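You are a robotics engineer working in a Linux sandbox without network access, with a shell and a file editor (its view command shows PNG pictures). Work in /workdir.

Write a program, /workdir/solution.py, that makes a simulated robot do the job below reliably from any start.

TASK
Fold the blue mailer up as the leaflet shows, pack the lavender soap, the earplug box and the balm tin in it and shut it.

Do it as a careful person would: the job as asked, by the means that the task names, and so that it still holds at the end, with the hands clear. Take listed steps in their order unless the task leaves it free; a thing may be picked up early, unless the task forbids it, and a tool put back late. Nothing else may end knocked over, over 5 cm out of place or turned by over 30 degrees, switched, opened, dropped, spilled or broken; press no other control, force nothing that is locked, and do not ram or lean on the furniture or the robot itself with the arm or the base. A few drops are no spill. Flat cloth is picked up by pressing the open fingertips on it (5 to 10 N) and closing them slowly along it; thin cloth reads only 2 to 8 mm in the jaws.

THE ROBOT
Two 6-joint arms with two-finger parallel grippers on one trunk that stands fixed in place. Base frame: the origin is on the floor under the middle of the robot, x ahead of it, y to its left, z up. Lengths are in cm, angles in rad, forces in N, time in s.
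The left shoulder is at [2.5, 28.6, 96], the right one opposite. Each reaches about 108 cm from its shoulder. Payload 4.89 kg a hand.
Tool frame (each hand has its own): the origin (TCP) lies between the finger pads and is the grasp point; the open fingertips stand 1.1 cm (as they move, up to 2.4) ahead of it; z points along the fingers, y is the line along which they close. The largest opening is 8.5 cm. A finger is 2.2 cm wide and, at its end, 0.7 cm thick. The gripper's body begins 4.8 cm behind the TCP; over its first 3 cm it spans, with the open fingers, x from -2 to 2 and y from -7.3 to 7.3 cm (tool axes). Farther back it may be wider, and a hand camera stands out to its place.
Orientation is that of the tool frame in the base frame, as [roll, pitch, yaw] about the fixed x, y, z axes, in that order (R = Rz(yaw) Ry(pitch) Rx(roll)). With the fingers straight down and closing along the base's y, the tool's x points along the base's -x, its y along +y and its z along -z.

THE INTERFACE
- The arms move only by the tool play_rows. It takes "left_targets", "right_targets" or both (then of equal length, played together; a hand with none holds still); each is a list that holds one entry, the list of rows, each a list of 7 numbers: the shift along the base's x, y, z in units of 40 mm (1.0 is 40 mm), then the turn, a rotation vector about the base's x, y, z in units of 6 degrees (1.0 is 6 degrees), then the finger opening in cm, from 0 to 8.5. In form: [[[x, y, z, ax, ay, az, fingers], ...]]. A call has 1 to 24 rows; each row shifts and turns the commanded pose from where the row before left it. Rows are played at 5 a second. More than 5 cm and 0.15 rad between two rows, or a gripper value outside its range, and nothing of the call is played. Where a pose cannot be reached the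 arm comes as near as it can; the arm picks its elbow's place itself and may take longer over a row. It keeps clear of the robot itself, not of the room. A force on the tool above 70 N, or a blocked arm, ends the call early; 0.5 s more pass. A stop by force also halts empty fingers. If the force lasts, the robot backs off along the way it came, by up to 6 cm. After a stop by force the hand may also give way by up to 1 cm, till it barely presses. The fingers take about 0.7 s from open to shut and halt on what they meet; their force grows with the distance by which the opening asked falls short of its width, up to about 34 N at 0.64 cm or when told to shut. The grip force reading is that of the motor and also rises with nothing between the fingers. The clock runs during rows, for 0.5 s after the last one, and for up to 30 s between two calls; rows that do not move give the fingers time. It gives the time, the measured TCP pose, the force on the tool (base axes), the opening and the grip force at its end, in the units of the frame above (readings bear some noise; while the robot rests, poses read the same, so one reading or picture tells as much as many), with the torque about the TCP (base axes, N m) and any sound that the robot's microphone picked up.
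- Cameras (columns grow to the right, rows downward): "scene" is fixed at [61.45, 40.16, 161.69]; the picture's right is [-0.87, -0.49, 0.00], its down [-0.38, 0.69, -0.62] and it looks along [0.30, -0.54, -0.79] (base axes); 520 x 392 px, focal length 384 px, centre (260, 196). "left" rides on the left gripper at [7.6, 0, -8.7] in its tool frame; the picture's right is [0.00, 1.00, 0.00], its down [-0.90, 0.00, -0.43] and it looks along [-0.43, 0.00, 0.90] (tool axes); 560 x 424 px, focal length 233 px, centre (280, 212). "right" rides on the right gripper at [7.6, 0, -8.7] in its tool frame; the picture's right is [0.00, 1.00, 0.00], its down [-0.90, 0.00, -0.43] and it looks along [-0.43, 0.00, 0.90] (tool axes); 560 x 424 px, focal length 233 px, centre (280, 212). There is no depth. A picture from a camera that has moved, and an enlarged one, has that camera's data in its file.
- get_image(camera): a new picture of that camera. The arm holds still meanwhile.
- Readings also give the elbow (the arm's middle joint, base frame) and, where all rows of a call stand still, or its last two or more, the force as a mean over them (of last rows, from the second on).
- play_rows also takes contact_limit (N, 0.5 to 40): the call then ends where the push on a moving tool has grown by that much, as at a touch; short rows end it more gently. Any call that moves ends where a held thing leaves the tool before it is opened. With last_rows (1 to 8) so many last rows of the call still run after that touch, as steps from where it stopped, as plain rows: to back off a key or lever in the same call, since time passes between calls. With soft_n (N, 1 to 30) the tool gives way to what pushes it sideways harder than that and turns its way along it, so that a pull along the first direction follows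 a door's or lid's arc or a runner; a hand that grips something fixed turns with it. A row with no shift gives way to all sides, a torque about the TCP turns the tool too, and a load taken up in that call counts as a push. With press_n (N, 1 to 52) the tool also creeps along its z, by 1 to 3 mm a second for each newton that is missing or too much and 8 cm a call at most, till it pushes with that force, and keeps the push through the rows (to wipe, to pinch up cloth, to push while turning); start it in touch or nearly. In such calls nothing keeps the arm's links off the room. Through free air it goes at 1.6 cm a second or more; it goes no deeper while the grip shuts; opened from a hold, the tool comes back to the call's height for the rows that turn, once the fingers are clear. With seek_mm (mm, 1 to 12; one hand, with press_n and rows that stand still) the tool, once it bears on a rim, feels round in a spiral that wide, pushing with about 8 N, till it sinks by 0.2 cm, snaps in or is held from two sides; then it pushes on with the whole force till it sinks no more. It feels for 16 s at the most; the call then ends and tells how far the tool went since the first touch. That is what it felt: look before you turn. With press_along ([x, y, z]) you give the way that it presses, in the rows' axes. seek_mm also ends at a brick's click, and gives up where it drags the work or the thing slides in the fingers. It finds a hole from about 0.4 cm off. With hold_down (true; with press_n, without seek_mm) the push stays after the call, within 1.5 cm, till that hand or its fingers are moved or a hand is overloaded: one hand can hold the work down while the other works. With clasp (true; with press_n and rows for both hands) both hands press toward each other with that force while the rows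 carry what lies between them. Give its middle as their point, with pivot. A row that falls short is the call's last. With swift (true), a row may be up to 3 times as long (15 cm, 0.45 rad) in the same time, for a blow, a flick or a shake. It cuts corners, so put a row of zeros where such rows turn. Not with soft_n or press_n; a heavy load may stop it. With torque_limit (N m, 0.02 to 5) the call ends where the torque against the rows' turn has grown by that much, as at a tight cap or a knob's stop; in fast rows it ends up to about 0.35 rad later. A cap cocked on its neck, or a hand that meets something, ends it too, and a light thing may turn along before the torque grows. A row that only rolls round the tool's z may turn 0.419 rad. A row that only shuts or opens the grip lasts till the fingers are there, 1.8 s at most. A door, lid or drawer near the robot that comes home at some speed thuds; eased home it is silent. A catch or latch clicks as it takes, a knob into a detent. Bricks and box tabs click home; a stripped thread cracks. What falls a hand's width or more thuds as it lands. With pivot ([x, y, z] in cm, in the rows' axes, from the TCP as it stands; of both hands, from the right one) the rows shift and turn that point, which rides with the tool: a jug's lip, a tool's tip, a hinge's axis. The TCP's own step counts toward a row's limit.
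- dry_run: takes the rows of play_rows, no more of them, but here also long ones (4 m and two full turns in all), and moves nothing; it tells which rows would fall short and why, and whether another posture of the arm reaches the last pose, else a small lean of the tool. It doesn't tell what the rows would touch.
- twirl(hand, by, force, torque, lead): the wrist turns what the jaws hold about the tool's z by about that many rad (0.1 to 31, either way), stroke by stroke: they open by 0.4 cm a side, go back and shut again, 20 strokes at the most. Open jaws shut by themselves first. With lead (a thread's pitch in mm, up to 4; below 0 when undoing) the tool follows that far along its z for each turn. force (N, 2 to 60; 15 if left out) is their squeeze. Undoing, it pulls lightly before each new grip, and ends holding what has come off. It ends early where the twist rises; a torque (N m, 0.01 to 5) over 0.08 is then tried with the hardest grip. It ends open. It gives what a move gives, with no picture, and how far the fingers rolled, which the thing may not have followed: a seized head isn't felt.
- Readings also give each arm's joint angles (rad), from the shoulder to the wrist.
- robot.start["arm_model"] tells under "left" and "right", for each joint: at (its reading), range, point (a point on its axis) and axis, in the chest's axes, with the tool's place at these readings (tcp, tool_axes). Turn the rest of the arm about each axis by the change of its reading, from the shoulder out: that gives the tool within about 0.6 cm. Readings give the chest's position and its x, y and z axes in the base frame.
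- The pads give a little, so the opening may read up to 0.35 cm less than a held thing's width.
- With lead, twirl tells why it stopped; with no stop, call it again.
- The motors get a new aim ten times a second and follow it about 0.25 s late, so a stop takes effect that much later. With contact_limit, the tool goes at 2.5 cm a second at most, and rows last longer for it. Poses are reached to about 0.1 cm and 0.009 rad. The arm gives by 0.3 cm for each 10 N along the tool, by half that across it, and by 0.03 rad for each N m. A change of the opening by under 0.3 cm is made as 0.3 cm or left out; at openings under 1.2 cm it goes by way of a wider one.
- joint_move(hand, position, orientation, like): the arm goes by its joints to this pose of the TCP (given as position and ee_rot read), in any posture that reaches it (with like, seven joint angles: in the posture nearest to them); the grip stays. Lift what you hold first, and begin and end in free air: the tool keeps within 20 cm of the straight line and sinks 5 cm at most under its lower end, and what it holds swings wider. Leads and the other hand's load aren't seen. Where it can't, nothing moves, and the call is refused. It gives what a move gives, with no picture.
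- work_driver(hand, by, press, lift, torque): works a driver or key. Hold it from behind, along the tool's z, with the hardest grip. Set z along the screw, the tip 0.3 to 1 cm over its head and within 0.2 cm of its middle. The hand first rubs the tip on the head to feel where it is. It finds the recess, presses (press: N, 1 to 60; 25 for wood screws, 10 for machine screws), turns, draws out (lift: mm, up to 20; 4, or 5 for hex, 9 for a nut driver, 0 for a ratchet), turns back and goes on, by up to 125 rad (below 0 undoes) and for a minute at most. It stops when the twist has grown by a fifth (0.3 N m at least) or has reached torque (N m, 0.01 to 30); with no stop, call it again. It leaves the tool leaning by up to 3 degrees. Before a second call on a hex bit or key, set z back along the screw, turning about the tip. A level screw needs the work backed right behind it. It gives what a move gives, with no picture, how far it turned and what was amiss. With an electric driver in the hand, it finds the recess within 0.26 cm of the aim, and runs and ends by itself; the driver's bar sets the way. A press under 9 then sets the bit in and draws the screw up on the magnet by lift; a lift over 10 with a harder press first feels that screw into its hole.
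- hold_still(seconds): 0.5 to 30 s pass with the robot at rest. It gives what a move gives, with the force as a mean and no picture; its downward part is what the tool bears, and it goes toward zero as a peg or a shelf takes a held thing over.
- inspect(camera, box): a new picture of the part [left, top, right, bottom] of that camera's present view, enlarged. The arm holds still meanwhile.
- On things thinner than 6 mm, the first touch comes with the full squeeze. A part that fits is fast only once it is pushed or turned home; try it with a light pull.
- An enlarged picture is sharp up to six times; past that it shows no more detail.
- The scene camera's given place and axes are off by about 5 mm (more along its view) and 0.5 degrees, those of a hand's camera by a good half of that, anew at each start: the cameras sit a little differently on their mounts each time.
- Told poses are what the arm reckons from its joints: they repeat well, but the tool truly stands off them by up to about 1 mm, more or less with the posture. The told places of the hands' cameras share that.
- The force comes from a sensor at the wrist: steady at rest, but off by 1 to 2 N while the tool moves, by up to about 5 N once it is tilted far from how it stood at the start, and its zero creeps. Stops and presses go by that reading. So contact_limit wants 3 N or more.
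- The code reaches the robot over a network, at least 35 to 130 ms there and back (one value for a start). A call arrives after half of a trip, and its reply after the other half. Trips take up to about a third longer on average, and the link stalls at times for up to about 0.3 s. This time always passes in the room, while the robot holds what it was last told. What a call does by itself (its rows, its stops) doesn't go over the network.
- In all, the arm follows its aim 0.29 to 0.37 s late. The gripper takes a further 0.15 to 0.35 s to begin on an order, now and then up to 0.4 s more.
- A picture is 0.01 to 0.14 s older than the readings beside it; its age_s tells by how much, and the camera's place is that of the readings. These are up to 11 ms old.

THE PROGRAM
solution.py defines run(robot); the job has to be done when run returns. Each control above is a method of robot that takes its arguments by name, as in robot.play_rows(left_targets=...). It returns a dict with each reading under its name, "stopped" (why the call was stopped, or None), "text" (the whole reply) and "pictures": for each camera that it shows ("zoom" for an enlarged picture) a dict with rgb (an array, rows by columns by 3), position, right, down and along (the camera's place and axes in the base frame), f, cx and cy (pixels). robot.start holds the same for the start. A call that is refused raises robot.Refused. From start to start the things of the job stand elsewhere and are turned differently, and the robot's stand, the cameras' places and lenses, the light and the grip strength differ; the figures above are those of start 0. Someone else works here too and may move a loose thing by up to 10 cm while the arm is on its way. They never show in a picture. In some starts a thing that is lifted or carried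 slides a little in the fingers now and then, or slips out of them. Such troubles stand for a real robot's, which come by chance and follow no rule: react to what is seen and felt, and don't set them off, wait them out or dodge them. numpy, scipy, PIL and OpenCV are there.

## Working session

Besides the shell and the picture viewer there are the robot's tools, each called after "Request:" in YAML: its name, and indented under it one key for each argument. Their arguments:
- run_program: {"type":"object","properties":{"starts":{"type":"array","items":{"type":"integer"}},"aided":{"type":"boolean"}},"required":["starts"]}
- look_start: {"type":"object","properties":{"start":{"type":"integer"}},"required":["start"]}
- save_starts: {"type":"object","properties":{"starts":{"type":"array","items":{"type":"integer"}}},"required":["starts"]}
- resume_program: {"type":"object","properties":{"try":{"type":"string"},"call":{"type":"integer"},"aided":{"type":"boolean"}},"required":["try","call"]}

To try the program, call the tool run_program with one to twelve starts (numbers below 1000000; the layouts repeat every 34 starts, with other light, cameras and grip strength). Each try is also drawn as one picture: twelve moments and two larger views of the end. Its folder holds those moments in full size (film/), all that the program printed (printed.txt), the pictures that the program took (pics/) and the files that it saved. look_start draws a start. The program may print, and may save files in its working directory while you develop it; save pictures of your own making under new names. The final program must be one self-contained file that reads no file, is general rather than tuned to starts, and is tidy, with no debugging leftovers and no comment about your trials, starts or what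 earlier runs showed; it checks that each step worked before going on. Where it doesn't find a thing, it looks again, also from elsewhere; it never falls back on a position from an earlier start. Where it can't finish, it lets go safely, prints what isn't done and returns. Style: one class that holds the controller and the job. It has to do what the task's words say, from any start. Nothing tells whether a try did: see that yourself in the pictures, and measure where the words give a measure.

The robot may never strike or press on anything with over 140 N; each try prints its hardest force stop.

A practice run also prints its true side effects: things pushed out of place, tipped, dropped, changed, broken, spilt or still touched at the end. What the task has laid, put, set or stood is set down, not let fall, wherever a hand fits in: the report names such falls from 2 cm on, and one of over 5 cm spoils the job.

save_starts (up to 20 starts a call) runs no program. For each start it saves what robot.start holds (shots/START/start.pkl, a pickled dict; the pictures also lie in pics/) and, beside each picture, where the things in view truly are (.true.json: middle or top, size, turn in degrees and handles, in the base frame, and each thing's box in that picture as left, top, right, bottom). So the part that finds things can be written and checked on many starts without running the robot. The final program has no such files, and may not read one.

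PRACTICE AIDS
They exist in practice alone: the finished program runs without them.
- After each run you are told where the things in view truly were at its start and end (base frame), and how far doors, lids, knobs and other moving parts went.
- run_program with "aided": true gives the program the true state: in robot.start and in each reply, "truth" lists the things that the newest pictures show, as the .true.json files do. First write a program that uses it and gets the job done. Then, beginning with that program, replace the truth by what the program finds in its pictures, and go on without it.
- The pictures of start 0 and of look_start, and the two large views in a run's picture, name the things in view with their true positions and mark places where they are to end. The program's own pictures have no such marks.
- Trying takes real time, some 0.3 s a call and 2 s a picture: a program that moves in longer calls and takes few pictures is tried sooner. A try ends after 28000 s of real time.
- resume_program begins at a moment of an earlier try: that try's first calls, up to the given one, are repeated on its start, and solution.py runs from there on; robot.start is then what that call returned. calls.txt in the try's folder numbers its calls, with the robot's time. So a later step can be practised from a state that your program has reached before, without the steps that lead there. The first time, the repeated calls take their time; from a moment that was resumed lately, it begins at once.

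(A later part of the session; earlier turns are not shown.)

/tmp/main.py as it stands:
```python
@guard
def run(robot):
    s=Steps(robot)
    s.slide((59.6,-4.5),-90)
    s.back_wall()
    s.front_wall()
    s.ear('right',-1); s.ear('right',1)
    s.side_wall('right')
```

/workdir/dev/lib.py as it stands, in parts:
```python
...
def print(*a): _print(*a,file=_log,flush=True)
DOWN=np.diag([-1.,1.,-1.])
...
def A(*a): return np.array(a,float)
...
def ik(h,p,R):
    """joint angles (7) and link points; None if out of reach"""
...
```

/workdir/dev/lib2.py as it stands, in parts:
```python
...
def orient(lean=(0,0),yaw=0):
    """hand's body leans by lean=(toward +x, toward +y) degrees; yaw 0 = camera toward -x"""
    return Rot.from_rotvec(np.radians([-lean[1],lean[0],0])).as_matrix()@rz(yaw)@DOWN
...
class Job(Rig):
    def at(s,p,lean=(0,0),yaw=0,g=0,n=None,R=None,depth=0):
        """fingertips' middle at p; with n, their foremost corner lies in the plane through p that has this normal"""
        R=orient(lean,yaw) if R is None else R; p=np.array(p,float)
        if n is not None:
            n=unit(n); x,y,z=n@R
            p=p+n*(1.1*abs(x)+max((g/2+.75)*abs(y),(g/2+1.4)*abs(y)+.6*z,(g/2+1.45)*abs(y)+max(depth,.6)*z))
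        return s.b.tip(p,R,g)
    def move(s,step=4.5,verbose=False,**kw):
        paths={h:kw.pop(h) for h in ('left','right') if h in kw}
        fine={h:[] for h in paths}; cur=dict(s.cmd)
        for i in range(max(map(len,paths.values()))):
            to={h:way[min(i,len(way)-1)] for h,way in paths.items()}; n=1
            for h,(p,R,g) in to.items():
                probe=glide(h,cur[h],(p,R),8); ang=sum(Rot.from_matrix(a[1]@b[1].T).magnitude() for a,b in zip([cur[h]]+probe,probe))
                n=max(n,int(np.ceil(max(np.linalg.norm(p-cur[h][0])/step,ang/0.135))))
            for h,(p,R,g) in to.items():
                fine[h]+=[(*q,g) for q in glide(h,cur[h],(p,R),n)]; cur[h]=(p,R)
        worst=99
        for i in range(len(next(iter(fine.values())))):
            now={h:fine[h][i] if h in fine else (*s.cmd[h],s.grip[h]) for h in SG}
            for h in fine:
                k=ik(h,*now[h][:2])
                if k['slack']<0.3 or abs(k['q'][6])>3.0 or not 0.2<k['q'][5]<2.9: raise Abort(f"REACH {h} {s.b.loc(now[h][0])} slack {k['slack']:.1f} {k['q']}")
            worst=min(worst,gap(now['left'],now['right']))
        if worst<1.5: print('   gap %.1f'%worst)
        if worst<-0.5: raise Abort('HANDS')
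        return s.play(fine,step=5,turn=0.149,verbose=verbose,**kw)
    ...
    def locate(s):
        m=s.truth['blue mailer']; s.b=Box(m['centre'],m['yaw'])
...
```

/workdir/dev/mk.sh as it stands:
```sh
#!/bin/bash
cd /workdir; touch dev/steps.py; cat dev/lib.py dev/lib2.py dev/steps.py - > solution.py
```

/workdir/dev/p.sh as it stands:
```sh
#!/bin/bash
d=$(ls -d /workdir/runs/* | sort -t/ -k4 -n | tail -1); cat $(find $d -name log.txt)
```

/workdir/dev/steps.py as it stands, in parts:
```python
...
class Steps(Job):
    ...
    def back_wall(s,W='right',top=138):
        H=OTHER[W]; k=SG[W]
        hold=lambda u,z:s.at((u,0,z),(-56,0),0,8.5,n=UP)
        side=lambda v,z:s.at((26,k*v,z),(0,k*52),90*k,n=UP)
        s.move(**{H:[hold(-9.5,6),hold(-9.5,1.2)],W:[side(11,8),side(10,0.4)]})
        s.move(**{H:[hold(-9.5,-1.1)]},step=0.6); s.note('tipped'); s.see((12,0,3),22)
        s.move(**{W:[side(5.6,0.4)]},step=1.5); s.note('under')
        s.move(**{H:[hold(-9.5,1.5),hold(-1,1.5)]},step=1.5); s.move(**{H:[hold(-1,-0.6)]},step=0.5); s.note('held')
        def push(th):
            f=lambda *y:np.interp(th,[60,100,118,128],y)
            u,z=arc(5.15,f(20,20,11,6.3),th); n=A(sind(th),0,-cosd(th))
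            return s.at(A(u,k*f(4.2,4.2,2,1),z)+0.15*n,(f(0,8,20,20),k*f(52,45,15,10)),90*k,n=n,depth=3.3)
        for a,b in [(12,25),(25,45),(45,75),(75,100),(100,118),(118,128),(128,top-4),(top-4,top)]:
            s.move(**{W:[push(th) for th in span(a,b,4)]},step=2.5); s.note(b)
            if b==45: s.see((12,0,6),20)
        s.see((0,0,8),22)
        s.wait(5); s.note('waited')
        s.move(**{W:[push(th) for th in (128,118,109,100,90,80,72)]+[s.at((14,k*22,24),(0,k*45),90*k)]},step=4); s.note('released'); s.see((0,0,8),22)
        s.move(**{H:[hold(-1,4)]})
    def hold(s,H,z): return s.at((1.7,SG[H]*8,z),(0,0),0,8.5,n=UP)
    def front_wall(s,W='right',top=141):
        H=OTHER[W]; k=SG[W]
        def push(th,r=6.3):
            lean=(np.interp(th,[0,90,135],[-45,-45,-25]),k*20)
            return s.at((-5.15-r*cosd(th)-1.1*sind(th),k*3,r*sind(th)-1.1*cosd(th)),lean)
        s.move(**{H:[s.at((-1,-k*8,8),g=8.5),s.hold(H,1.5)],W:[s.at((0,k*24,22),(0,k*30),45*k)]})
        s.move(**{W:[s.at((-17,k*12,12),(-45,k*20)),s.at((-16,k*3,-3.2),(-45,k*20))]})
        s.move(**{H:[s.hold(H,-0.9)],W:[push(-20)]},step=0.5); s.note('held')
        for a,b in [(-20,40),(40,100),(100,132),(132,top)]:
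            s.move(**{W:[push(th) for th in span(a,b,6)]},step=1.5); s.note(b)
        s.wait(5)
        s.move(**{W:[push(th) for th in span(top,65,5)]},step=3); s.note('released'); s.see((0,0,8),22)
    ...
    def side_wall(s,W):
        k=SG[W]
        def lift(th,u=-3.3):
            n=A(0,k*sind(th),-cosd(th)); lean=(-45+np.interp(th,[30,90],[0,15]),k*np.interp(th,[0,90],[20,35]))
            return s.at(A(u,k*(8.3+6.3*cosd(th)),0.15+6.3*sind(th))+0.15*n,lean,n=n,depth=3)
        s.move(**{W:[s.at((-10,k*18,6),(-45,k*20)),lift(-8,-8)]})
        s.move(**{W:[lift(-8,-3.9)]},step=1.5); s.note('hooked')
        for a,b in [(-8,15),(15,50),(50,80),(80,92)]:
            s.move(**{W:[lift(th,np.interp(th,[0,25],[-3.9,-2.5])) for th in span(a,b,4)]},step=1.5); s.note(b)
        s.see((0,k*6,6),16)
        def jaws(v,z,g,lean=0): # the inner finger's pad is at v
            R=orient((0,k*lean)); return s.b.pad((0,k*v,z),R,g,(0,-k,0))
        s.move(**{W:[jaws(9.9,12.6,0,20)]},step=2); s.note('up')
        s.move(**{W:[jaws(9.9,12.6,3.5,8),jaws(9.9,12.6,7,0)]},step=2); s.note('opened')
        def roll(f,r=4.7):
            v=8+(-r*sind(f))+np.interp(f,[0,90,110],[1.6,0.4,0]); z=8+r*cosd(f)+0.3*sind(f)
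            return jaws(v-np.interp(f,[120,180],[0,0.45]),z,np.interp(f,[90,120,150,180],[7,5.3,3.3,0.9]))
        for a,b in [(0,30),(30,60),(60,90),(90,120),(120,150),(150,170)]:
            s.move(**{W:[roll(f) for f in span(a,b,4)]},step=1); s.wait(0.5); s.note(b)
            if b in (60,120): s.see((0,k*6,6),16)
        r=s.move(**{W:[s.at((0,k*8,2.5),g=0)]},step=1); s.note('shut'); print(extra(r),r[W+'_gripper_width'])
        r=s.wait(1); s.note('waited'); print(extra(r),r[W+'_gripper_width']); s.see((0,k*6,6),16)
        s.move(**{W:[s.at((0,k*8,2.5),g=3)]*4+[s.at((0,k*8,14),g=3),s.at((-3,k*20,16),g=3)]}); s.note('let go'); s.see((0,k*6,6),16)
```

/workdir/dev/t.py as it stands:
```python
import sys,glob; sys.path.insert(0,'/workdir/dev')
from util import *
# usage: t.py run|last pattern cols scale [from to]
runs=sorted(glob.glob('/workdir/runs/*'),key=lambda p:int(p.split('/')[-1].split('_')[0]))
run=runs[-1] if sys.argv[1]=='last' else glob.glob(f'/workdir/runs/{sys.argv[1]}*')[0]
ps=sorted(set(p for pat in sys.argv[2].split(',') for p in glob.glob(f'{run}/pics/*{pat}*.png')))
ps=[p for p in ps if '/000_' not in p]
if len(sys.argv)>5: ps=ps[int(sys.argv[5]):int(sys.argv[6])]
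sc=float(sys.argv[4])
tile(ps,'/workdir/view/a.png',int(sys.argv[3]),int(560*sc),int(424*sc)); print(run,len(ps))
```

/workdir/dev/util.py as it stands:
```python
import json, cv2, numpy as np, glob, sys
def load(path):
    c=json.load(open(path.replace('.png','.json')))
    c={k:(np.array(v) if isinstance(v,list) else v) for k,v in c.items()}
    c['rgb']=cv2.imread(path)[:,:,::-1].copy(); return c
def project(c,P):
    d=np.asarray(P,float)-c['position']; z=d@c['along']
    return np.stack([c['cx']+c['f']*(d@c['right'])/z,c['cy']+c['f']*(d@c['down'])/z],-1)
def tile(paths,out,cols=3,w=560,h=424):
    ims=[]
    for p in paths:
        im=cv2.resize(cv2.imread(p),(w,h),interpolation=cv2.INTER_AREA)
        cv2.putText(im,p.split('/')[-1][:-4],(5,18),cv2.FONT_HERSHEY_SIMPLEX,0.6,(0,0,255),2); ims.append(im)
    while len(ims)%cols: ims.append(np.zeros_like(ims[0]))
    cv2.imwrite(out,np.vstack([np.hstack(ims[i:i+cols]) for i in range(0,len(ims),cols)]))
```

View /workdir/view/a.png

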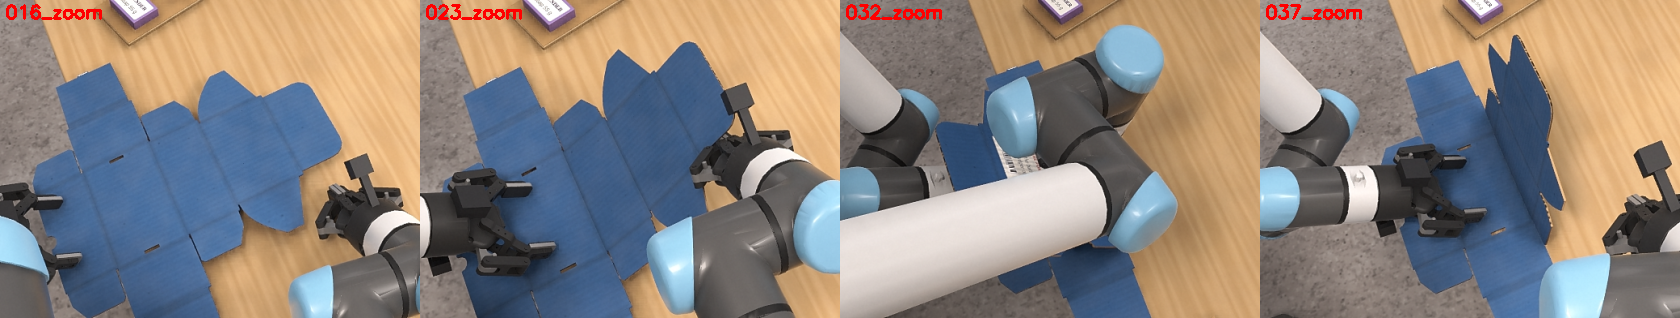

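```bash
cd /workdir; tail -3 runs/019_start20/calls.txt | cut -c1-200; dev/mk.sh <<'E'
@guard
def run(robot):
    s=Steps(robot); s.locate()
    s.move(left=[(A(60,40,105),DOWN,0)],right=[(A(62,-25,100),DOWN,0)])
    def dry(h,way):
        rows=[]; cur=s.cmd[h]
        for p,R in way:
            rows.append([*map(float,(p-cur[0])/4),*map(float,np.degrees(Rot.from_matrix(R@cur[1].T).as_rotvec())/6),0.]); cur=(p,R)
        return robot.dry_run(**{h+'_targets':[rows]})['text']
    import re
    for lean in [(0,0),(-30,-20),(-45,-20),(-45,0),(-40,-35),(-45,20)]:
        for y in (5,-8,-25,-42):
            R=orient(lean); xs=np.arange(56,10,-2.)
            way=[(A(56,y,100),R)]+[(A(x,y,72),R) for x in xs]
            t=dry('right',way); m=re.search(r'row (\d+)',t)
            if m:
                p,R=way[int(m.group(1))-1]; k=ik('right',p,R)
                print(lean,y,'x',p[0],'W',k['W'].round(),'P4',k['P4'].round(),'P3',(k['P4']+13.4*k['n']).round(),'q',k['q'].round(1),re.findall(r'row \d+: ([^;]*)',t)[:1])
            else: print(lean,y,'free')
    print(t[:600])
E
```

```text
30 51.5 s play_rows
31 55.2 s play_rows
32 58.5 s play_rows
```

Request:
resume_program:
  try: "019_start20"
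  call: 1
  aided: true

```text
start 20: the program ran to its end; ended at 7 s after 25 calls; force stops 0; side effects: none; picture: runs/020_start20/film.png
truly, at the start (base frame, cm): blue mailer middle [73.8, -1.8, 74.1], turned -88.0 degrees; lavender soap middle [71.4, 28.8, 75.8], turned -73.0 degrees; blue mailer inside top [74.2, -1.8, 74.3], turned -88.0 degrees; earplug box middle [79.9, 31.3, 75.7], turned -73.0 degrees; balm tin middle [69.3, -37.4, 75.7], turned -158.0 degrees; blue mailer right front ear middle [65.3, -12.3, 74.1], turned to -0.0 degrees (shut 90.0, open 0.0); blue mailer left inner wall middle [73.3, 18.6, 74.2], turned to -0.0 degrees (shut 90.0, open 0.0); blue mailer front wall middle [64.9, -2.1, 74.1], turned to 0.0 degrees (shut 90.0, open 0.0); long cork mat middle [75.5, 29.9, 74.4], turned 17.0 degrees; blue mailer right wall top middle [74.3, -18.2, 74.1], turned to 0.0 degrees (shut 90.0, open 0.0); blue mailer left front ear middle [64.7, 8.2, 74.1], turned to -0.0 degrees (shut 90.0, open 0.0); blue mailer right inner wall middle [74.4, -22.3, 74.1], turned to 0.0 degrees (shut 90.0, open 0.0); blue mailer left wall top middle [73.4, 14.5, 74.2], turned to 0.0 degrees (shut 90.0, open 0.0); blue mailer right outer wall middle [74.2, -14.0, 74.1], turned to -0.0 degrees (shut 90.0, open 0.0); small cork mat middle [69.3, -37.4, 74.4], turned -68.0 degrees; blue mailer left outer wall middle [73.5, 10.4, 74.2], turned to 0.0 degrees (shut 90.0, open 0.0)
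truly, at the end (base frame, cm): blue mailer middle [73.8, -1.8, 74.1], turned -88.0 degrees; lavender soap middle [71.4, 28.8, 75.8], turned -73.0 degrees; blue mailer inside top [74.2, -1.8, 74.3], turned -88.0 degrees; earplug box middle [79.9, 31.3, 75.7], turned -73.0 degrees; balm tin middle [69.3, -37.4, 75.7], turned -158.0 degrees; blue mailer right inner wall middle [74.4, -22.3, 74.1], turned to 0.0 degrees (shut 90.0, open 0.0); blue mailer right front ear middle [65.3, -12.3, 74.1], turned to -0.0 degrees (shut 90.0, open 0.0); small cork mat middle [69.3, -37.4, 74.4], turned -68.0 degrees; blue mailer right wall top middle [74.3, -18.2, 74.1], turned to 0.0 degrees (shut 90.0, open 0.0); blue mailer right outer wall middle [74.2, -14.0, 74.1], turned to -0.0 degrees (shut 90.0, open 0.0); blue mailer front wall middle [64.9, -2.1, 74.1], turned to 0.0 degrees (shut 90.0, open 0.0); long cork mat middle [75.5, 29.9, 74.4], turned 17.0 degrees; blue mailer right back ear middle [83.0, -11.9, 74.1], turned to -0.0 degrees (shut 90.0, open 0.0); blue mailer left inner wall middle [73.3, 18.6, 74.2], turned to -0.0 degrees (shut 90.0, open 0.0); blue mailer back wall middle [82.9, -1.6, 74.1], turned to -0.0 degrees (shut 90.0, open 0.0); blue mailer right lid wing middle [91.8, -11.4, 74.1], turned to 0.0 degrees (shut 90.0, open 0.0)
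truly, parts that move: blue mailer right front ear turns from 90 (shut) to 0 (open) degrees: -0 at the start, -0 to -0 on the way, -0 at the end; blue mailer left inner wall turns from 90 (shut) to 0 (open) degrees: -0 at the start, -0 to -0 on the way, -0 at the end; blue mailer front wall turns from 90 (shut) to 0 (open) degrees: 0 at the start, 0 to 0 on the way, 0 at the end; blue mailer right wall top turns from 90 (shut) to 0 (open) degrees: 0 at the start, 0 to 0 on the way, 0 at the end; blue mailer left front ear turns from 90 (shut) to 0 (open) degrees: -0 at the start, -0 to -0 on the way, -0 at the end; blue mailer right inner wall turns from 90 (shut) to 0 (open) degrees: 0 at the start, 0 to 0 on the way, 0 at the end; blue mailer left wall top turns from 90 (shut) to 0 (open) degrees: 0 at the start, 0 to 0 on the way, 0 at the end; blue mailer right outer wall turns from 90 (shut) to 0 (open) degrees: -0 at the start, -0 to -0 on the way, -0 at the end
```

```bash
cd /workdir; dev/p.sh
```

```text
(0, 0) 5 x 18.0 W [18.  5. 96.] P4 [13. -4. 96.] P3 [ 25. -10.  96.] q [1.  0.5 0.  2.2 2.8 1.6 1. ] ["the arm would meet the robot's body"]
(0, 0) -8 x 18.0 W [18. -8. 96.] P4 [ 11. -16.  96.] P3 [ 21. -24.  96.] q [0.9 0.4 0.  2.6 3.  1.6 0.9] ["the arm would meet the robot's body"]
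(0, 0) -25 x 28.0 W [ 28. -25.  96.] P4 [ 18. -27.  96.] P3 [ 20. -40.  96.] q [0.2 0.4 0.  2.8 3.2 1.6 0.2] ["the arm would meet the robot's body"]
(0, 0) -42 x 34.0 W [ 34. -42.  96.] P4 [ 25. -37.  96.] P3 [ 19. -49.  96.] q [-0.5  0.4  0.   2.8  3.2  1.6 -0.5] ["the arm would meet the robot's body"]
(-30, -20) 5 x 34.0 W [22. -3. 92.] P4 [17. -9. 86.] P3 [ 27. -18.  86.] q [0.9 0.8 0.  2.3 3.7 1.7 0.8] ["the arm would meet the robot's body"]
(-30, -20) -8 x 36.0 W [ 24. -16.  92.] P4 [ 17. -20.  86.] P3 [ 24. -32.  86.] q [0.5 0.9 0.  2.6 4.1 1.5 0.5] ["the arm would meet the robot's body"]
(-30, -20) -25 x 44.0 W [ 32. -33.  92.] P4 [ 23. -31.  87.] P3 [ 21. -45.  87.] q [-0.2  0.9  0.   2.7  4.1  1.2 -0.1] ["the arm would meet the robot's body"]
(-30, -20) -42 x 44.0 W [ 32. -50.  92.] P4 [ 25. -43.  90.] P3 [ 16. -52.  90.] q [-0.8  0.8  0.   2.8  3.7  1.  -0.8] ["the arm would meet the robot's body"]
(-45, -20) 5 x 42.0 W [25. -2. 88.] P4 [21. -7. 80.] P3 [ 30. -17.  80.] q [0.8 1.  0.  2.2 4.  1.9 0.7] ["the arm would meet the robot's body"]
(-45, -20) -8 x 44.0 W [ 27. -15.  88.] P4 [ 21. -19.  80.] P3 [ 28. -30.  80.] q [0.5 1.  0.  2.4 4.3 1.6 0.5] ["the arm would meet the robot's body"]
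(-45, -20) -25 x 48.0 W [ 31. -32.  88.] P4 [ 24. -31.  81.] P3 [ 22. -45.  81.] q [-0.2  1.2  0.   2.6  4.5  1.1  0. ] ["the arm would meet the robot's body"]
(-45, -20) -42 x 52.0 W [ 35. -49.  88.] P4 [ 28. -44.  83.] P3 [ 20. -54.  83.] q [-0.7  1.   0.   2.6  4.1  0.8 -0.5] ["the arm would meet the robot's body"]
(-45, 0) 5 x 42.0 W [25.  5. 89.] P4 [20. -2. 84.] P3 [ 30. -10.  84.] q [0.9 0.9 0.  2.1 3.5 2.2 0.7] ["the arm would meet the robot's body"]
(-45, 0) -8 x 44.0 W [27. -8. 89.] P4 [ 21. -13.  83.] P3 [ 29. -23.  83.] q [0.7 0.9 0.  2.3 3.9 2.  0.5] ["the arm would meet the robot's body"]
(-45, 0) -25 x 46.0 W [ 29. -25.  89.] P4 [ 22. -26.  82.] P3 [ 24. -39.  82.] q [0.1 1.1 0.  2.6 4.4 1.7 0.1] ["the arm would meet the robot's body"]
(-45, 0) -42 x 50.0 W [ 33. -42.  89.] P4 [ 26. -38.  83.] P3 [ 20. -50.  83.] q [-0.5  1.1  0.   2.6  4.5  1.2 -0.4] ["the arm would meet the robot's body"]
(-40, -35) 5 x 40.0 W [25. -8. 87.] P4 [ 21. -12.  79.] P3 [ 30. -22.  79.] q [0.7 1.  0.  2.2 4.2 1.6 0.7] ["the arm would meet the robot's body"]
(-40, -35) -8 x 42.0 W [ 27. -21.  87.] P4 [ 21. -23.  79.] P3 [ 26. -35.  79.] q [0.3 1.1 0.  2.5 4.5 1.3 0.5] ["the arm would meet the robot's body"]
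(-40, -35) -25 x 48.0 W [ 33. -38.  87.] P4 [ 26. -35.  81.] P3 [ 21. -47.  81.] q [-0.4  1.2  0.   2.6  4.3  0.8 -0.1] ["the arm would meet the robot's body"]
(-40, -35) -42 x 46.0 W [ 31. -55.  87.] P4 [ 26. -47.  88.] P3 [ 15. -54.  88.] q [-1.   0.9  0.   2.7  3.5  0.7 -1. ] ["the arm would meet the robot's body"]
(-45, 20) 5 x 30.0 W [13. 12. 88.] P4 [10.  3. 88.] P3 [22. -2. 88.] q [1.2 0.8 0.  2.  2.8 2.4 1.2] ["the arm would meet the robot's body"]
(-45, 20) -8 x 42.0 W [25. -1. 88.] P4 [19. -8. 84.] P3 [ 29. -17.  84.] q [0.8 0.9 0.  2.2 3.4 2.4 0.7] ["the arm would meet the robot's body"]
(-45, 20) -25 x 44.0 W [ 27. -18.  88.] P4 [ 20. -21.  82.] P3 [ 26. -33.  82.] q [0.4 1.  0.  2.5 4.2 2.2 0.2] ["the arm would meet the robot's body"]
(-45, 20) -42 x 48.0 W [ 31. -35.  88.] P4 [ 25. -33.  80.] P3 [ 22. -46.  80.] q [-0.2  1.2  0.   2.6  4.6  1.7 -0.3] ["the arm would meet the robot's body"]
right hand would fall short: row 6, 7, 8, 9, 10, 11, 12, 13, 14, 15, 16, 17, 18, 19, 20, 21, 22, 23, 24 (row 6: the arm would meet the robot's body; short by 1.1 cm and 0.0 rad; no clear posture reaches the last pose from here)
```

```bash
cd /workdir
python3 - <<'E'
import sys; sys.path.insert(0,'dev')
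from util import *
ims=[]
for n in range(34):
    xs=np.arange(66,48,-.25); ys=np.arange(45,-70,-.5)
    P=np.stack([*np.meshgrid(xs,ys,indexing='ij'),np.full((len(xs),len(ys)),74.)],-1)
    out=np.zeros(P.shape,np.uint8)
    cs=[load(f'shots/{n}/pics/000_{c}.png') for c in('left','right')]
    mid=(cs[0]['position'][1]+cs[1]['position'][1])/2
    for c,m in zip(cs,(P[...,1]>mid,P[...,1]<=mid)):
        uv=project(c,P).astype(np.float32); im=cv2.remap(c['rgb'],uv[...,0]-.5,uv[...,1]-.5,1); out[m]=im[m]
    out=cv2.resize(out[:,:,::-1],None,fx=1.5,fy=1.5); y=int((66-57.3)*4*1.5); out[y,::4]=(0,0,255)
    cv2.putText(out,str(n),(2,14),0,0.5,(0,0,255),1); ims.append(out)
ims+= [ims[0]*0]*2
cv2.imwrite('view/a.png',np.vstack([np.hstack(ims[i:i+4]) for i in range(0,36,4)]))
E
```

```text
(no output)
```

View /workdir/view/a.png

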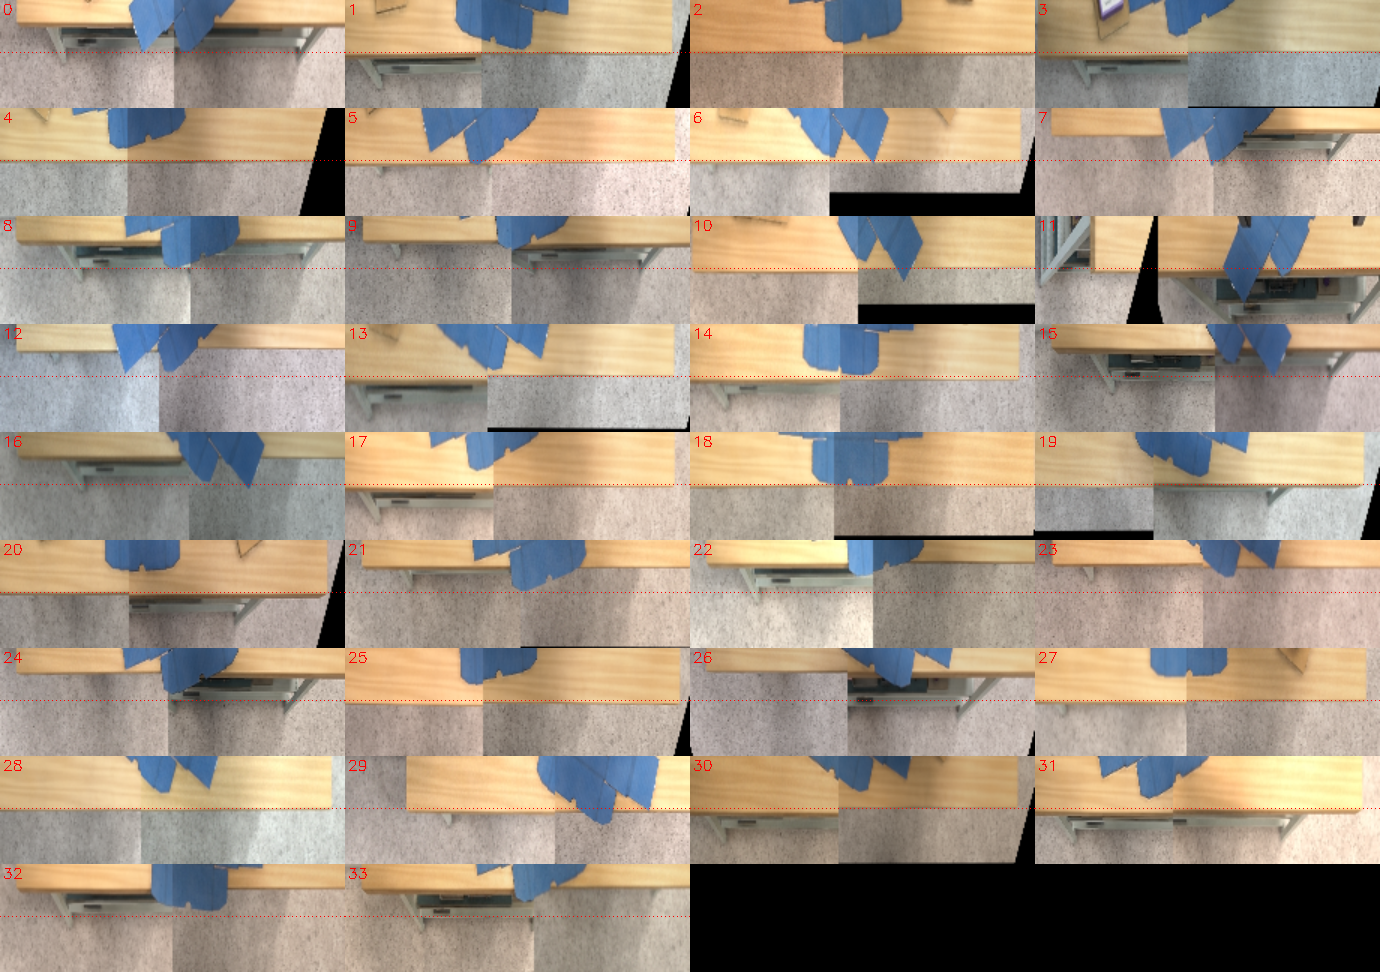

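```bash
cd /workdir; python3 - <<'E'
s=open('dev/lib2.py').read()
s=s.replace("or not 0.2<k['q'][5]<2.9: raise","or not 0.2<k['q'][5]<2.9 or k['P4'][0]<22.5 or k['q'][3]>2.55: raise").replace("{k['q']}\")","{k['q']} {k['P4']}\")")
open('dev/lib2.py','w').write(s)
s=open('dev/steps.py').read()
s=s.replace("hold(-9.5,1.5),hold(-1,1.5)]},step=1.5); s.move(**{H:[hold(-1,-0.6)]}","hold(-10,1.5),hold(0.2,1.5)]},step=2); s.move(**{H:[hold(0.2,-0.9)]}").replace("hold(-9.5,","hold(-10,").replace("hold(-1,4)","hold(0,4)")
s=s.replace("[-45,-45,-25]","[-38,-45,-25]").replace("s.at((-17,k*12,12),(-45,k*20)),s.at((-16,k*3,-3.2),(-45,k*20))","s.at((-15,k*8,12),(-30,k*20)),s.at((-15.2,k*3,3),(-38,k*20)),s.at((-15.2,k*3,-3.2),(-38,k*20))").replace("top=138","top=139")
s=s.replace("lean=(-45+np.interp(th,[30,90],[0,15])","lean=(-40+np.interp(th,[30,90],[0,10])").replace("s.at((-10,k*18,6),(-45,k*20)),lift(-8,-8)","s.at((-8,k*18,6),(-35,k*20)),lift(-12,-7.5)").replace("lift(-8,-3.9)","lift(-12,-4.6)").replace("[(-8,15)","[(-12,15)").replace("[0,25],[-3.9,-2.5]","[0,25],[-4.6,-2.5]")
open('dev/steps.py','w').write(s)
E
sed -i 's/59.6/60.5/' /tmp/main.py; dev/mk.sh < /tmp/main.py; python3 dev/fake.py 60.5 -4.5 -90
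```

```text
ABORT REACH right [-16.18  -8.78  13.94] slack 58.3 [0.26 0.17 0.   2.57 3.34 1.38 0.32] [ 24.51 -23.28 101.84]
```

```bash
cd /workdir; sed -i "s/k\['q'\]\[3\]>2.55/k['q'][3]>2.66/" dev/lib2.py; sed -i 's/s.at((-15,k\*8,12),(-30,k\*20))/s.at((-14,k*5,10),(-25,k*20))/' dev/steps.py;  dev/mk.sh < /tmp/main.py; python3 dev/fake.py 60.5 -4.5 -90
```

```text
 0.0
 0.0
```

Request:
run_program:
  starts: [20]
  aided: true

```text
start 20: the program ran to its end; ended at 158 s after 88 calls; force stops 0; side effects: post is still touched; post left side is still touched; picture: runs/021_start20/film.png
truly, at the start (base frame, cm): blue mailer middle [73.8, -1.8, 74.1], turned -88.0 degrees; lavender soap middle [71.4, 28.8, 75.8], turned -73.0 degrees; blue mailer inside top [74.2, -1.8, 74.3], turned -88.0 degrees; earplug box middle [79.9, 31.3, 75.7], turned -73.0 degrees; balm tin middle [69.3, -37.4, 75.7], turned -158.0 degrees; blue mailer right front ear middle [65.3, -12.3, 74.1], turned to -0.0 degrees (shut 90.0, open 0.0); blue mailer left inner wall middle [73.3, 18.6, 74.2], turned to -0.0 degrees (shut 90.0, open 0.0); blue mailer front wall middle [64.9, -2.1, 74.1], turned to 0.0 degrees (shut 90.0, open 0.0); long cork mat middle [75.5, 29.9, 74.4], turned 17.0 degrees; blue mailer right wall top middle [74.3, -18.2, 74.1], turned to 0.0 degrees (shut 90.0, open 0.0); blue mailer left front ear middle [64.7, 8.2, 74.1], turned to -0.0 degrees (shut 90.0, open 0.0); blue mailer right inner wall middle [74.4, -22.3, 74.1], turned to 0.0 degrees (shut 90.0, open 0.0); blue mailer left wall top middle [73.4, 14.5, 74.2], turned to 0.0 degrees (shut 90.0, open 0.0); blue mailer right outer wall middle [74.2, -14.0, 74.1], turned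 to -0.0 degrees (shut 90.0, open 0.0); small cork mat middle [69.3, -37.4, 74.4], turned -68.0 degrees; blue mailer left outer wall middle [73.5, 10.4, 74.2], turned to 0.0 degrees (shut 90.0, open 0.0)
truly, at the end (base frame, cm): blue mailer middle [61.6, -4.7, 74.1], turned -86.0 degrees; lavender soap middle [71.4, 28.8, 75.8], turned -73.0 degrees; blue mailer inside top [62.0, -4.7, 74.3], turned -86.0 degrees; earplug box middle [79.9, 31.3, 75.7], turned -73.0 degrees; balm tin middle [69.3, -37.4, 75.7], turned -158.0 degrees; blue mailer left outer wall middle [60.7, 7.5, 74.1], turned to -0.0 degrees (shut 90.0, open 0.0); blue mailer left back ear middle [67.8, 6.1, 77.4], turned to -1.3 degrees (shut 90.0, open 0.0); blue mailer left wall top middle [60.4, 11.6, 74.1], turned to 0.2 degrees (shut 90.0, open 0.0); blue mailer left front ear middle [54.0, 5.1, 77.4], turned to 0.0 degrees (shut 90.0, open 0.0); blue mailer back wall middle [68.5, -4.2, 77.5], turned to 61.5 degrees (shut 90.0, open 0.0); blue mailer front wall middle [54.7, -5.2, 77.5], turned to 62.5 degrees (shut 90.0, open 0.0); blue mailer left inner wall middle [60.1, 15.7, 74.2], turned to 0.0 degrees (shut 90.0, open 0.0); blue mailer left lid wing middle [71.9, 6.1, 85.2], turned to -0.3 degrees (shut 90.0, open 0.0); blue mailer right wall top middle [62.5, -17.1, 80.9], turned to 55.9 degrees (shut 90.0, open 0.0); blue mailer right inner wall middle [62.2, -13.5, 82.6], turned to 45.0 degrees (shut 90.0, open 0.0); blue mailer lid middle [72.7, -3.9, 85.3], turned to 0.4 degrees (shut 90.0, open 0.0)
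truly, parts that move: blue mailer right front ear turns from 90 (shut) to 0 (open) degrees: -0 at the start, -0 to 172 on the way, 88.7 at the end; blue mailer left inner wall turns from 90 (shut) to 0 (open) degrees: -0 at the start, -0 to 0.1 on the way, 0 at the end; blue mailer front wall turns from 90 (shut) to 0 (open) degrees: 0 at the start, -9.1 to 134 on the way, 62.5 at the end; blue mailer right wall top turns from 90 (shut) to 0 (open) degrees: 0 at the start, 0 to 97.1 on the way, 55.9 at the end; blue mailer left front ear turns from 90 (shut) to 0 (open) degrees: -0 at the start, -0 to -0 on the way, 0 at the end; blue mailer right inner wall turns from 90 (shut) to 0 (open) degrees: 0 at the start, 0 to 73.1 on the way, 45 at the end; blue mailer left wall top turns from 90 (shut) to 0 (open) degrees: 0 at the start, 0 to 0.2 on the way, 0.2 at the end; blue mailer right outer wall turns from 90 (shut) to 0 (open) degrees: -0 at the start, -0 to 100.9 on the way, 88.7 at the end
```

```bash
cd /workdir; dev/p.sh; python3 dev/t.py last zoom 4 0.75 3 20
```

```text
#4 dragged |  | 2.1 0.3 0.2 -90 0 | L 1.9 0.7 7.5 R 3.0 -0.1 5.9
#9 dragged |  | 0.4 0.0 0.1 -90 0 | L 0.9 0.8 6.1 R 2.5 0.4 6.6
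#12 tipped | FW=-2 | -0.1 0.0 0.8 -90 9 | L -1.8 0.4 1.3 R -1.2 -0.6 -0.6
#14 under | BW=-1 FW=-2 | -0.1 0.0 0.8 -90 9 | L -2.1 -0.2 1.2 R -1.3 -1.0 -1.5
#16 held | BW=6 FW=-9 L=4 | 0.0 0.0 0.1 -89 0 | L -1.2 2.6 24.9 R -1.0 -1.4 -2.0
#17 25 | BW=18 FW=-9 L=10 TF=2 | 0.0 0.0 0.1 -89 0 | L -1.7 2.6 25.1 R -1.1 -1.3 -3.5
#18 45 | BW=38 FW=-9 L=11 TF=2 | 0.0 0.0 0.1 -89 0 | L -1.5 2.5 24.2 R 0.3 -2.0 -2.0
#20 75 | BW=68 FW=-9 L=10 TF=2 | 0.0 0.0 0.1 -89 0 | L -1.4 2.1 24.9 R 0.2 -0.6 -1.3
#21 100 | BW=94 FW=-9 L=9 TF=2 | 0.0 0.0 0.1 -89 0 | L -1.5 2.5 24.8 R 0.0 0.0 -1.3
#22 118 | BW=116 FW=-9 L=5 TF=1 | 0.0 0.0 0.1 -89 0 | L -1.5 1.5 24.1 R 0.7 0.3 0.6
#23 128 | BW=127 FW=-9 L=1 | 0.0 0.0 0.1 -89 0 | L -1.1 2.0 24.7 R 0.4 0.5 1.4
#24 135 | BW=133 FW=-9 L=-2 | 0.0 0.0 0.1 -89 0 | L -1.5 2.1 24.6 R 3.7 -0.5 1.4
#25 139 | BW=135 FW=-9 LBE=-2 L=-7 RBE=-2 | 0.0 0.0 0.1 -89 0 | L -2.2 1.8 23.9 R 6.8 -0.3 2.5
#27 waited | BW=136 FW=-9 LBE=-2 L=-7 RBE=-2 | 0.0 0.0 0.1 -89 0 | L -2.1 1.9 24.3 R 6.1 -0.4 2.8
#28 released | BW=76 FW=-9 LBE=-1 L=1 RBE=-1 | 0.0 0.0 0.1 -89 0 | L -1.6 3.1 25.7 R -0.7 -0.6 -1.6
#33 held | BW=72 FW=2 LBE=-1 | 0.3 0.0 0.1 -89 0 | L -1.7 2.8 22.5 R -8.7 -5.4 -0.3
#34 40 | BW=72 FW=39 LBE=-1 | 0.3 0.0 0.2 -89 0 | L -1.9 2.6 23.2 R -1.6 -2.2 -3.7
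#35 100 | BW=72 FW=94 LBE=-1 | 0.3 0.0 0.1 -89 0 | L -1.9 2.2 23.3 R -2.7 -1.4 -0.9
#36 132 | BW=72 FW=126 LBE=-1 RBE=-1 | 0.3 0.0 0.1 -89 0 | L -1.8 2.6 23.1 R -2.2 -0.4 0.6
#37 141 | BW=72 FW=134 LBE=-1 RBE=-1 | 0.3 0.0 0.1 -89 0 | L -1.4 2.4 23.0 R -2.2 -0.8 0.9
#39 released | BW=72 FW=78 LBE=-1 | 0.3 0.0 0.1 -89 0 | L -1.1 3.5 21.5 R -0.3 -1.2 0.5
#42 30 | BW=72 FW=84 LBE=-1 RBE=-1 RFE=17 | 0.3 0.0 0.1 -89 0 | L -1.4 3.4 21.3 R -3.3 -0.4 -1.9
#43 60 | BW=72 FW=86 LBE=-1 RBE=-1 RFE=51 | 0.3 0.0 0.1 -89 0 | L -1.4 3.1 21.2 R -3.0 -1.1 -1.6
#44 90 | BW=72 FW=86 LBE=-1 RBE=-1 RFE=85 | 0.3 0.0 0.1 -89 0 | L -1.5 3.3 21.3 R -1.6 -2.2 -1.5
#45 130 | BW=72 FW=80 LBE=-1 RBE=-1 RFE=132 | 0.3 0.0 0.1 -89 0 | L -1.4 3.4 20.8 R -0.5 -3.0 -1.1
#46 160 | BW=72 FW=70 LBE=-1 RBE=-1 RFE=161 | 0.3 0.0 0.1 -89 0 | L -1.4 3.4 21.1 R 0.7 -1.7 -1.2
#47 185 | BW=72 FW=44 LBE=-1 RBE=-1 RFE=172 | 0.2 0.0 0.1 -89 0 | L -2.1 3.5 21.2 R 3.8 -3.5 1.2
#49 waited | BW=72 FW=44 LBE=-1 RBE=-1 RFE=172 | 0.1 0.0 0.1 -89 0 | L -2.2 3.6 21.3 R 3.3 -3.7 1.5
#50 released | BW=72 FW=62 LBE=-1 | 0.1 0.0 0.1 -89 0 | L -2.1 3.4 21.2 R -1.3 -0.2 -1.6
#52 30 | BW=77 LBE=-1 RBE=33 RFE=102 | 0.1 0.0 0.1 -89 0 | L -1.8 1.9 21.3 R 0.9 -0.9 -2.2
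#53 60 | BW=77 LBE=-1 RBE=58 RFE=102 | 0.1 0.0 0.1 -89 0 | L -2.1 2.2 21.1 R 0.6 -1.5 -1.6
#54 90 | BW=77 LBE=-1 RBE=85 RFE=102 | 0.1 0.0 0.1 -89 0 | L -1.9 1.9 21.4 R -0.6 -2.0 -1.7
#55 130 | BW=75 LBE=-1 RBE=115 RFE=102 | 0.1 0.0 0.1 -89 0 | L -2.0 1.9 21.4 R -1.2 -2.9 -1.6
#56 160 | BW=68 FW=62 LBE=-1 RBE=146 RFE=102 | 0.1 0.0 0.1 -89 0 | L -1.9 1.9 21.4 R -1.9 -2.3 -0.9
#57 185 | BW=62 FW=62 LBE=-1 RBE=172 RFE=102 | 0.1 0.0 0.1 -89 0 | L -1.9 1.8 21.2 R -2.7 -1.5 -1.4
#59 waited | BW=62 FW=62 LBE=-1 RBE=172 RFE=102 | 0.2 0.0 0.1 -89 0 | L -1.8 1.6 21.2 R -2.5 -0.9 -1.4
#60 released | BW=62 FW=62 LBE=-1 | 0.2 0.0 0.1 -89 0 | L -1.4 1.8 20.8 R -0.9 0.2 -1.8
#62 hooked | BW=62 FW=62 LBE=-1 RFE=102 | 0.2 0.0 0.1 -89 0 | L -1.8 2.1 21.3 R -0.9 -1.2 -0.3
#63 15 | BW=62 FW=62 LBE=-1 RFE=102 | 0.2 0.0 0.1 -89 0 | L -1.7 1.9 20.4 R -32.3 4.1 -19.1
#64 50 | BW=63 FW=62 LBE=-1 RFE=102 ROW=49 | 0.8 -0.2 0.1 -86 0 | L 1.2 0.8 19.5 R -0.8 -3.0 -0.9
#65 80 | BW=63 FW=62 LBE=-1 RBE=101 RFE=102 ROW=80 | 0.8 -0.2 0.1 -86 0 | L 0.9 0.8 20.0 R -0.8 -2.6 -1.7
#66 92 | BW=63 FW=62 LBE=-1 RBE=101 RFE=102 ROW=92 | 0.8 -0.2 0.1 -86 0 | L 1.0 0.9 20.0 R -1.0 -2.5 -1.2
#68 up | BW=63 FW=62 LBE=-1 RFE=102 RIW=3 ROW=86 RWT=3 | 0.8 -0.2 0.1 -86 0 | L 2.4 0.8 20.2 R 0.2 -0.7 -1.7
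#69 opened | BW=63 FW=62 LBE=-1 RFE=102 RIW=3 ROW=88 RWT=4 | 0.8 -0.2 0.1 -86 0 | L 1.8 1.1 20.3 R 0.4 0.1 0.2
#71 30 | BW=63 FW=63 LBE=-1 RBE=107 RFE=107 RIW=6 ROW=98 RWT=7 | 0.8 -0.2 0.1 -86 0 | L 2.1 1.0 20.1 R 0.0 -0.7 0.3
#73 60 | BW=62 FW=63 LBE=-1 RBE=117 RFE=117 RIW=14 ROW=101 RWT=24 | 0.8 -0.2 0.1 -86 0 | L 2.2 1.1 20.5 R 0.7 -0.9 2.2
#76 90 | BW=62 FW=63 LBE=-1 RBE=107 RFE=108 RIW=11 ROW=98 RWT=64 | 0.8 -0.2 0.1 -86 0 | L 2.0 1.9 20.8 R 1.0 -0.1 3.9
#78 120 | BW=62 FW=63 LBE=-1 RBE=103 RFE=103 RIW=23 ROW=96 RWT=93 | 0.8 -0.2 0.1 -86 0 | L 2.1 0.8 19.9 R 1.6 0.2 4.2
#81 150 | BW=62 FW=62 LBE=-1 RBE=95 RFE=95 RIW=53 ROW=92 RWT=97 | 0.8 -0.2 0.1 -86 0 | L 1.8 1.0 20.4 R 0.1 1.2 2.0
#83 170 | BW=62 FW=62 LBE=-1 RBE=89 RFE=89 RIW=70 ROW=89 RWT=95 | 0.8 -0.2 0.1 -86 0 | L 2.3 1.2 19.9 R 0.2 0.6 11.7
#84 shut | BW=62 FW=62 LBE=-1 RBE=89 RFE=89 RIW=72 ROW=89 RWT=93 | 0.8 -0.2 0.1 -86 0 | L 4.0 0.9 19.1 R -6.2 5.0 31.6
 2.11
#85 waited | BW=62 FW=62 LBE=-1 RBE=89 RFE=89 RIW=73 ROW=89 RWT=92 | 0.8 -0.2 0.1 -86 0 | L 4.0 0.9 18.8 R -6.2 4.4 31.3
 2.09
#87 let go | BW=62 FW=62 LBE=-1 RIW=45 RWT=56 | 0.8 -0.2 0.1 -86 0 | L 2.0 1.1 20.2 R 0.6 0.7 -0.1
/workdir/runs/021_start20 9
```

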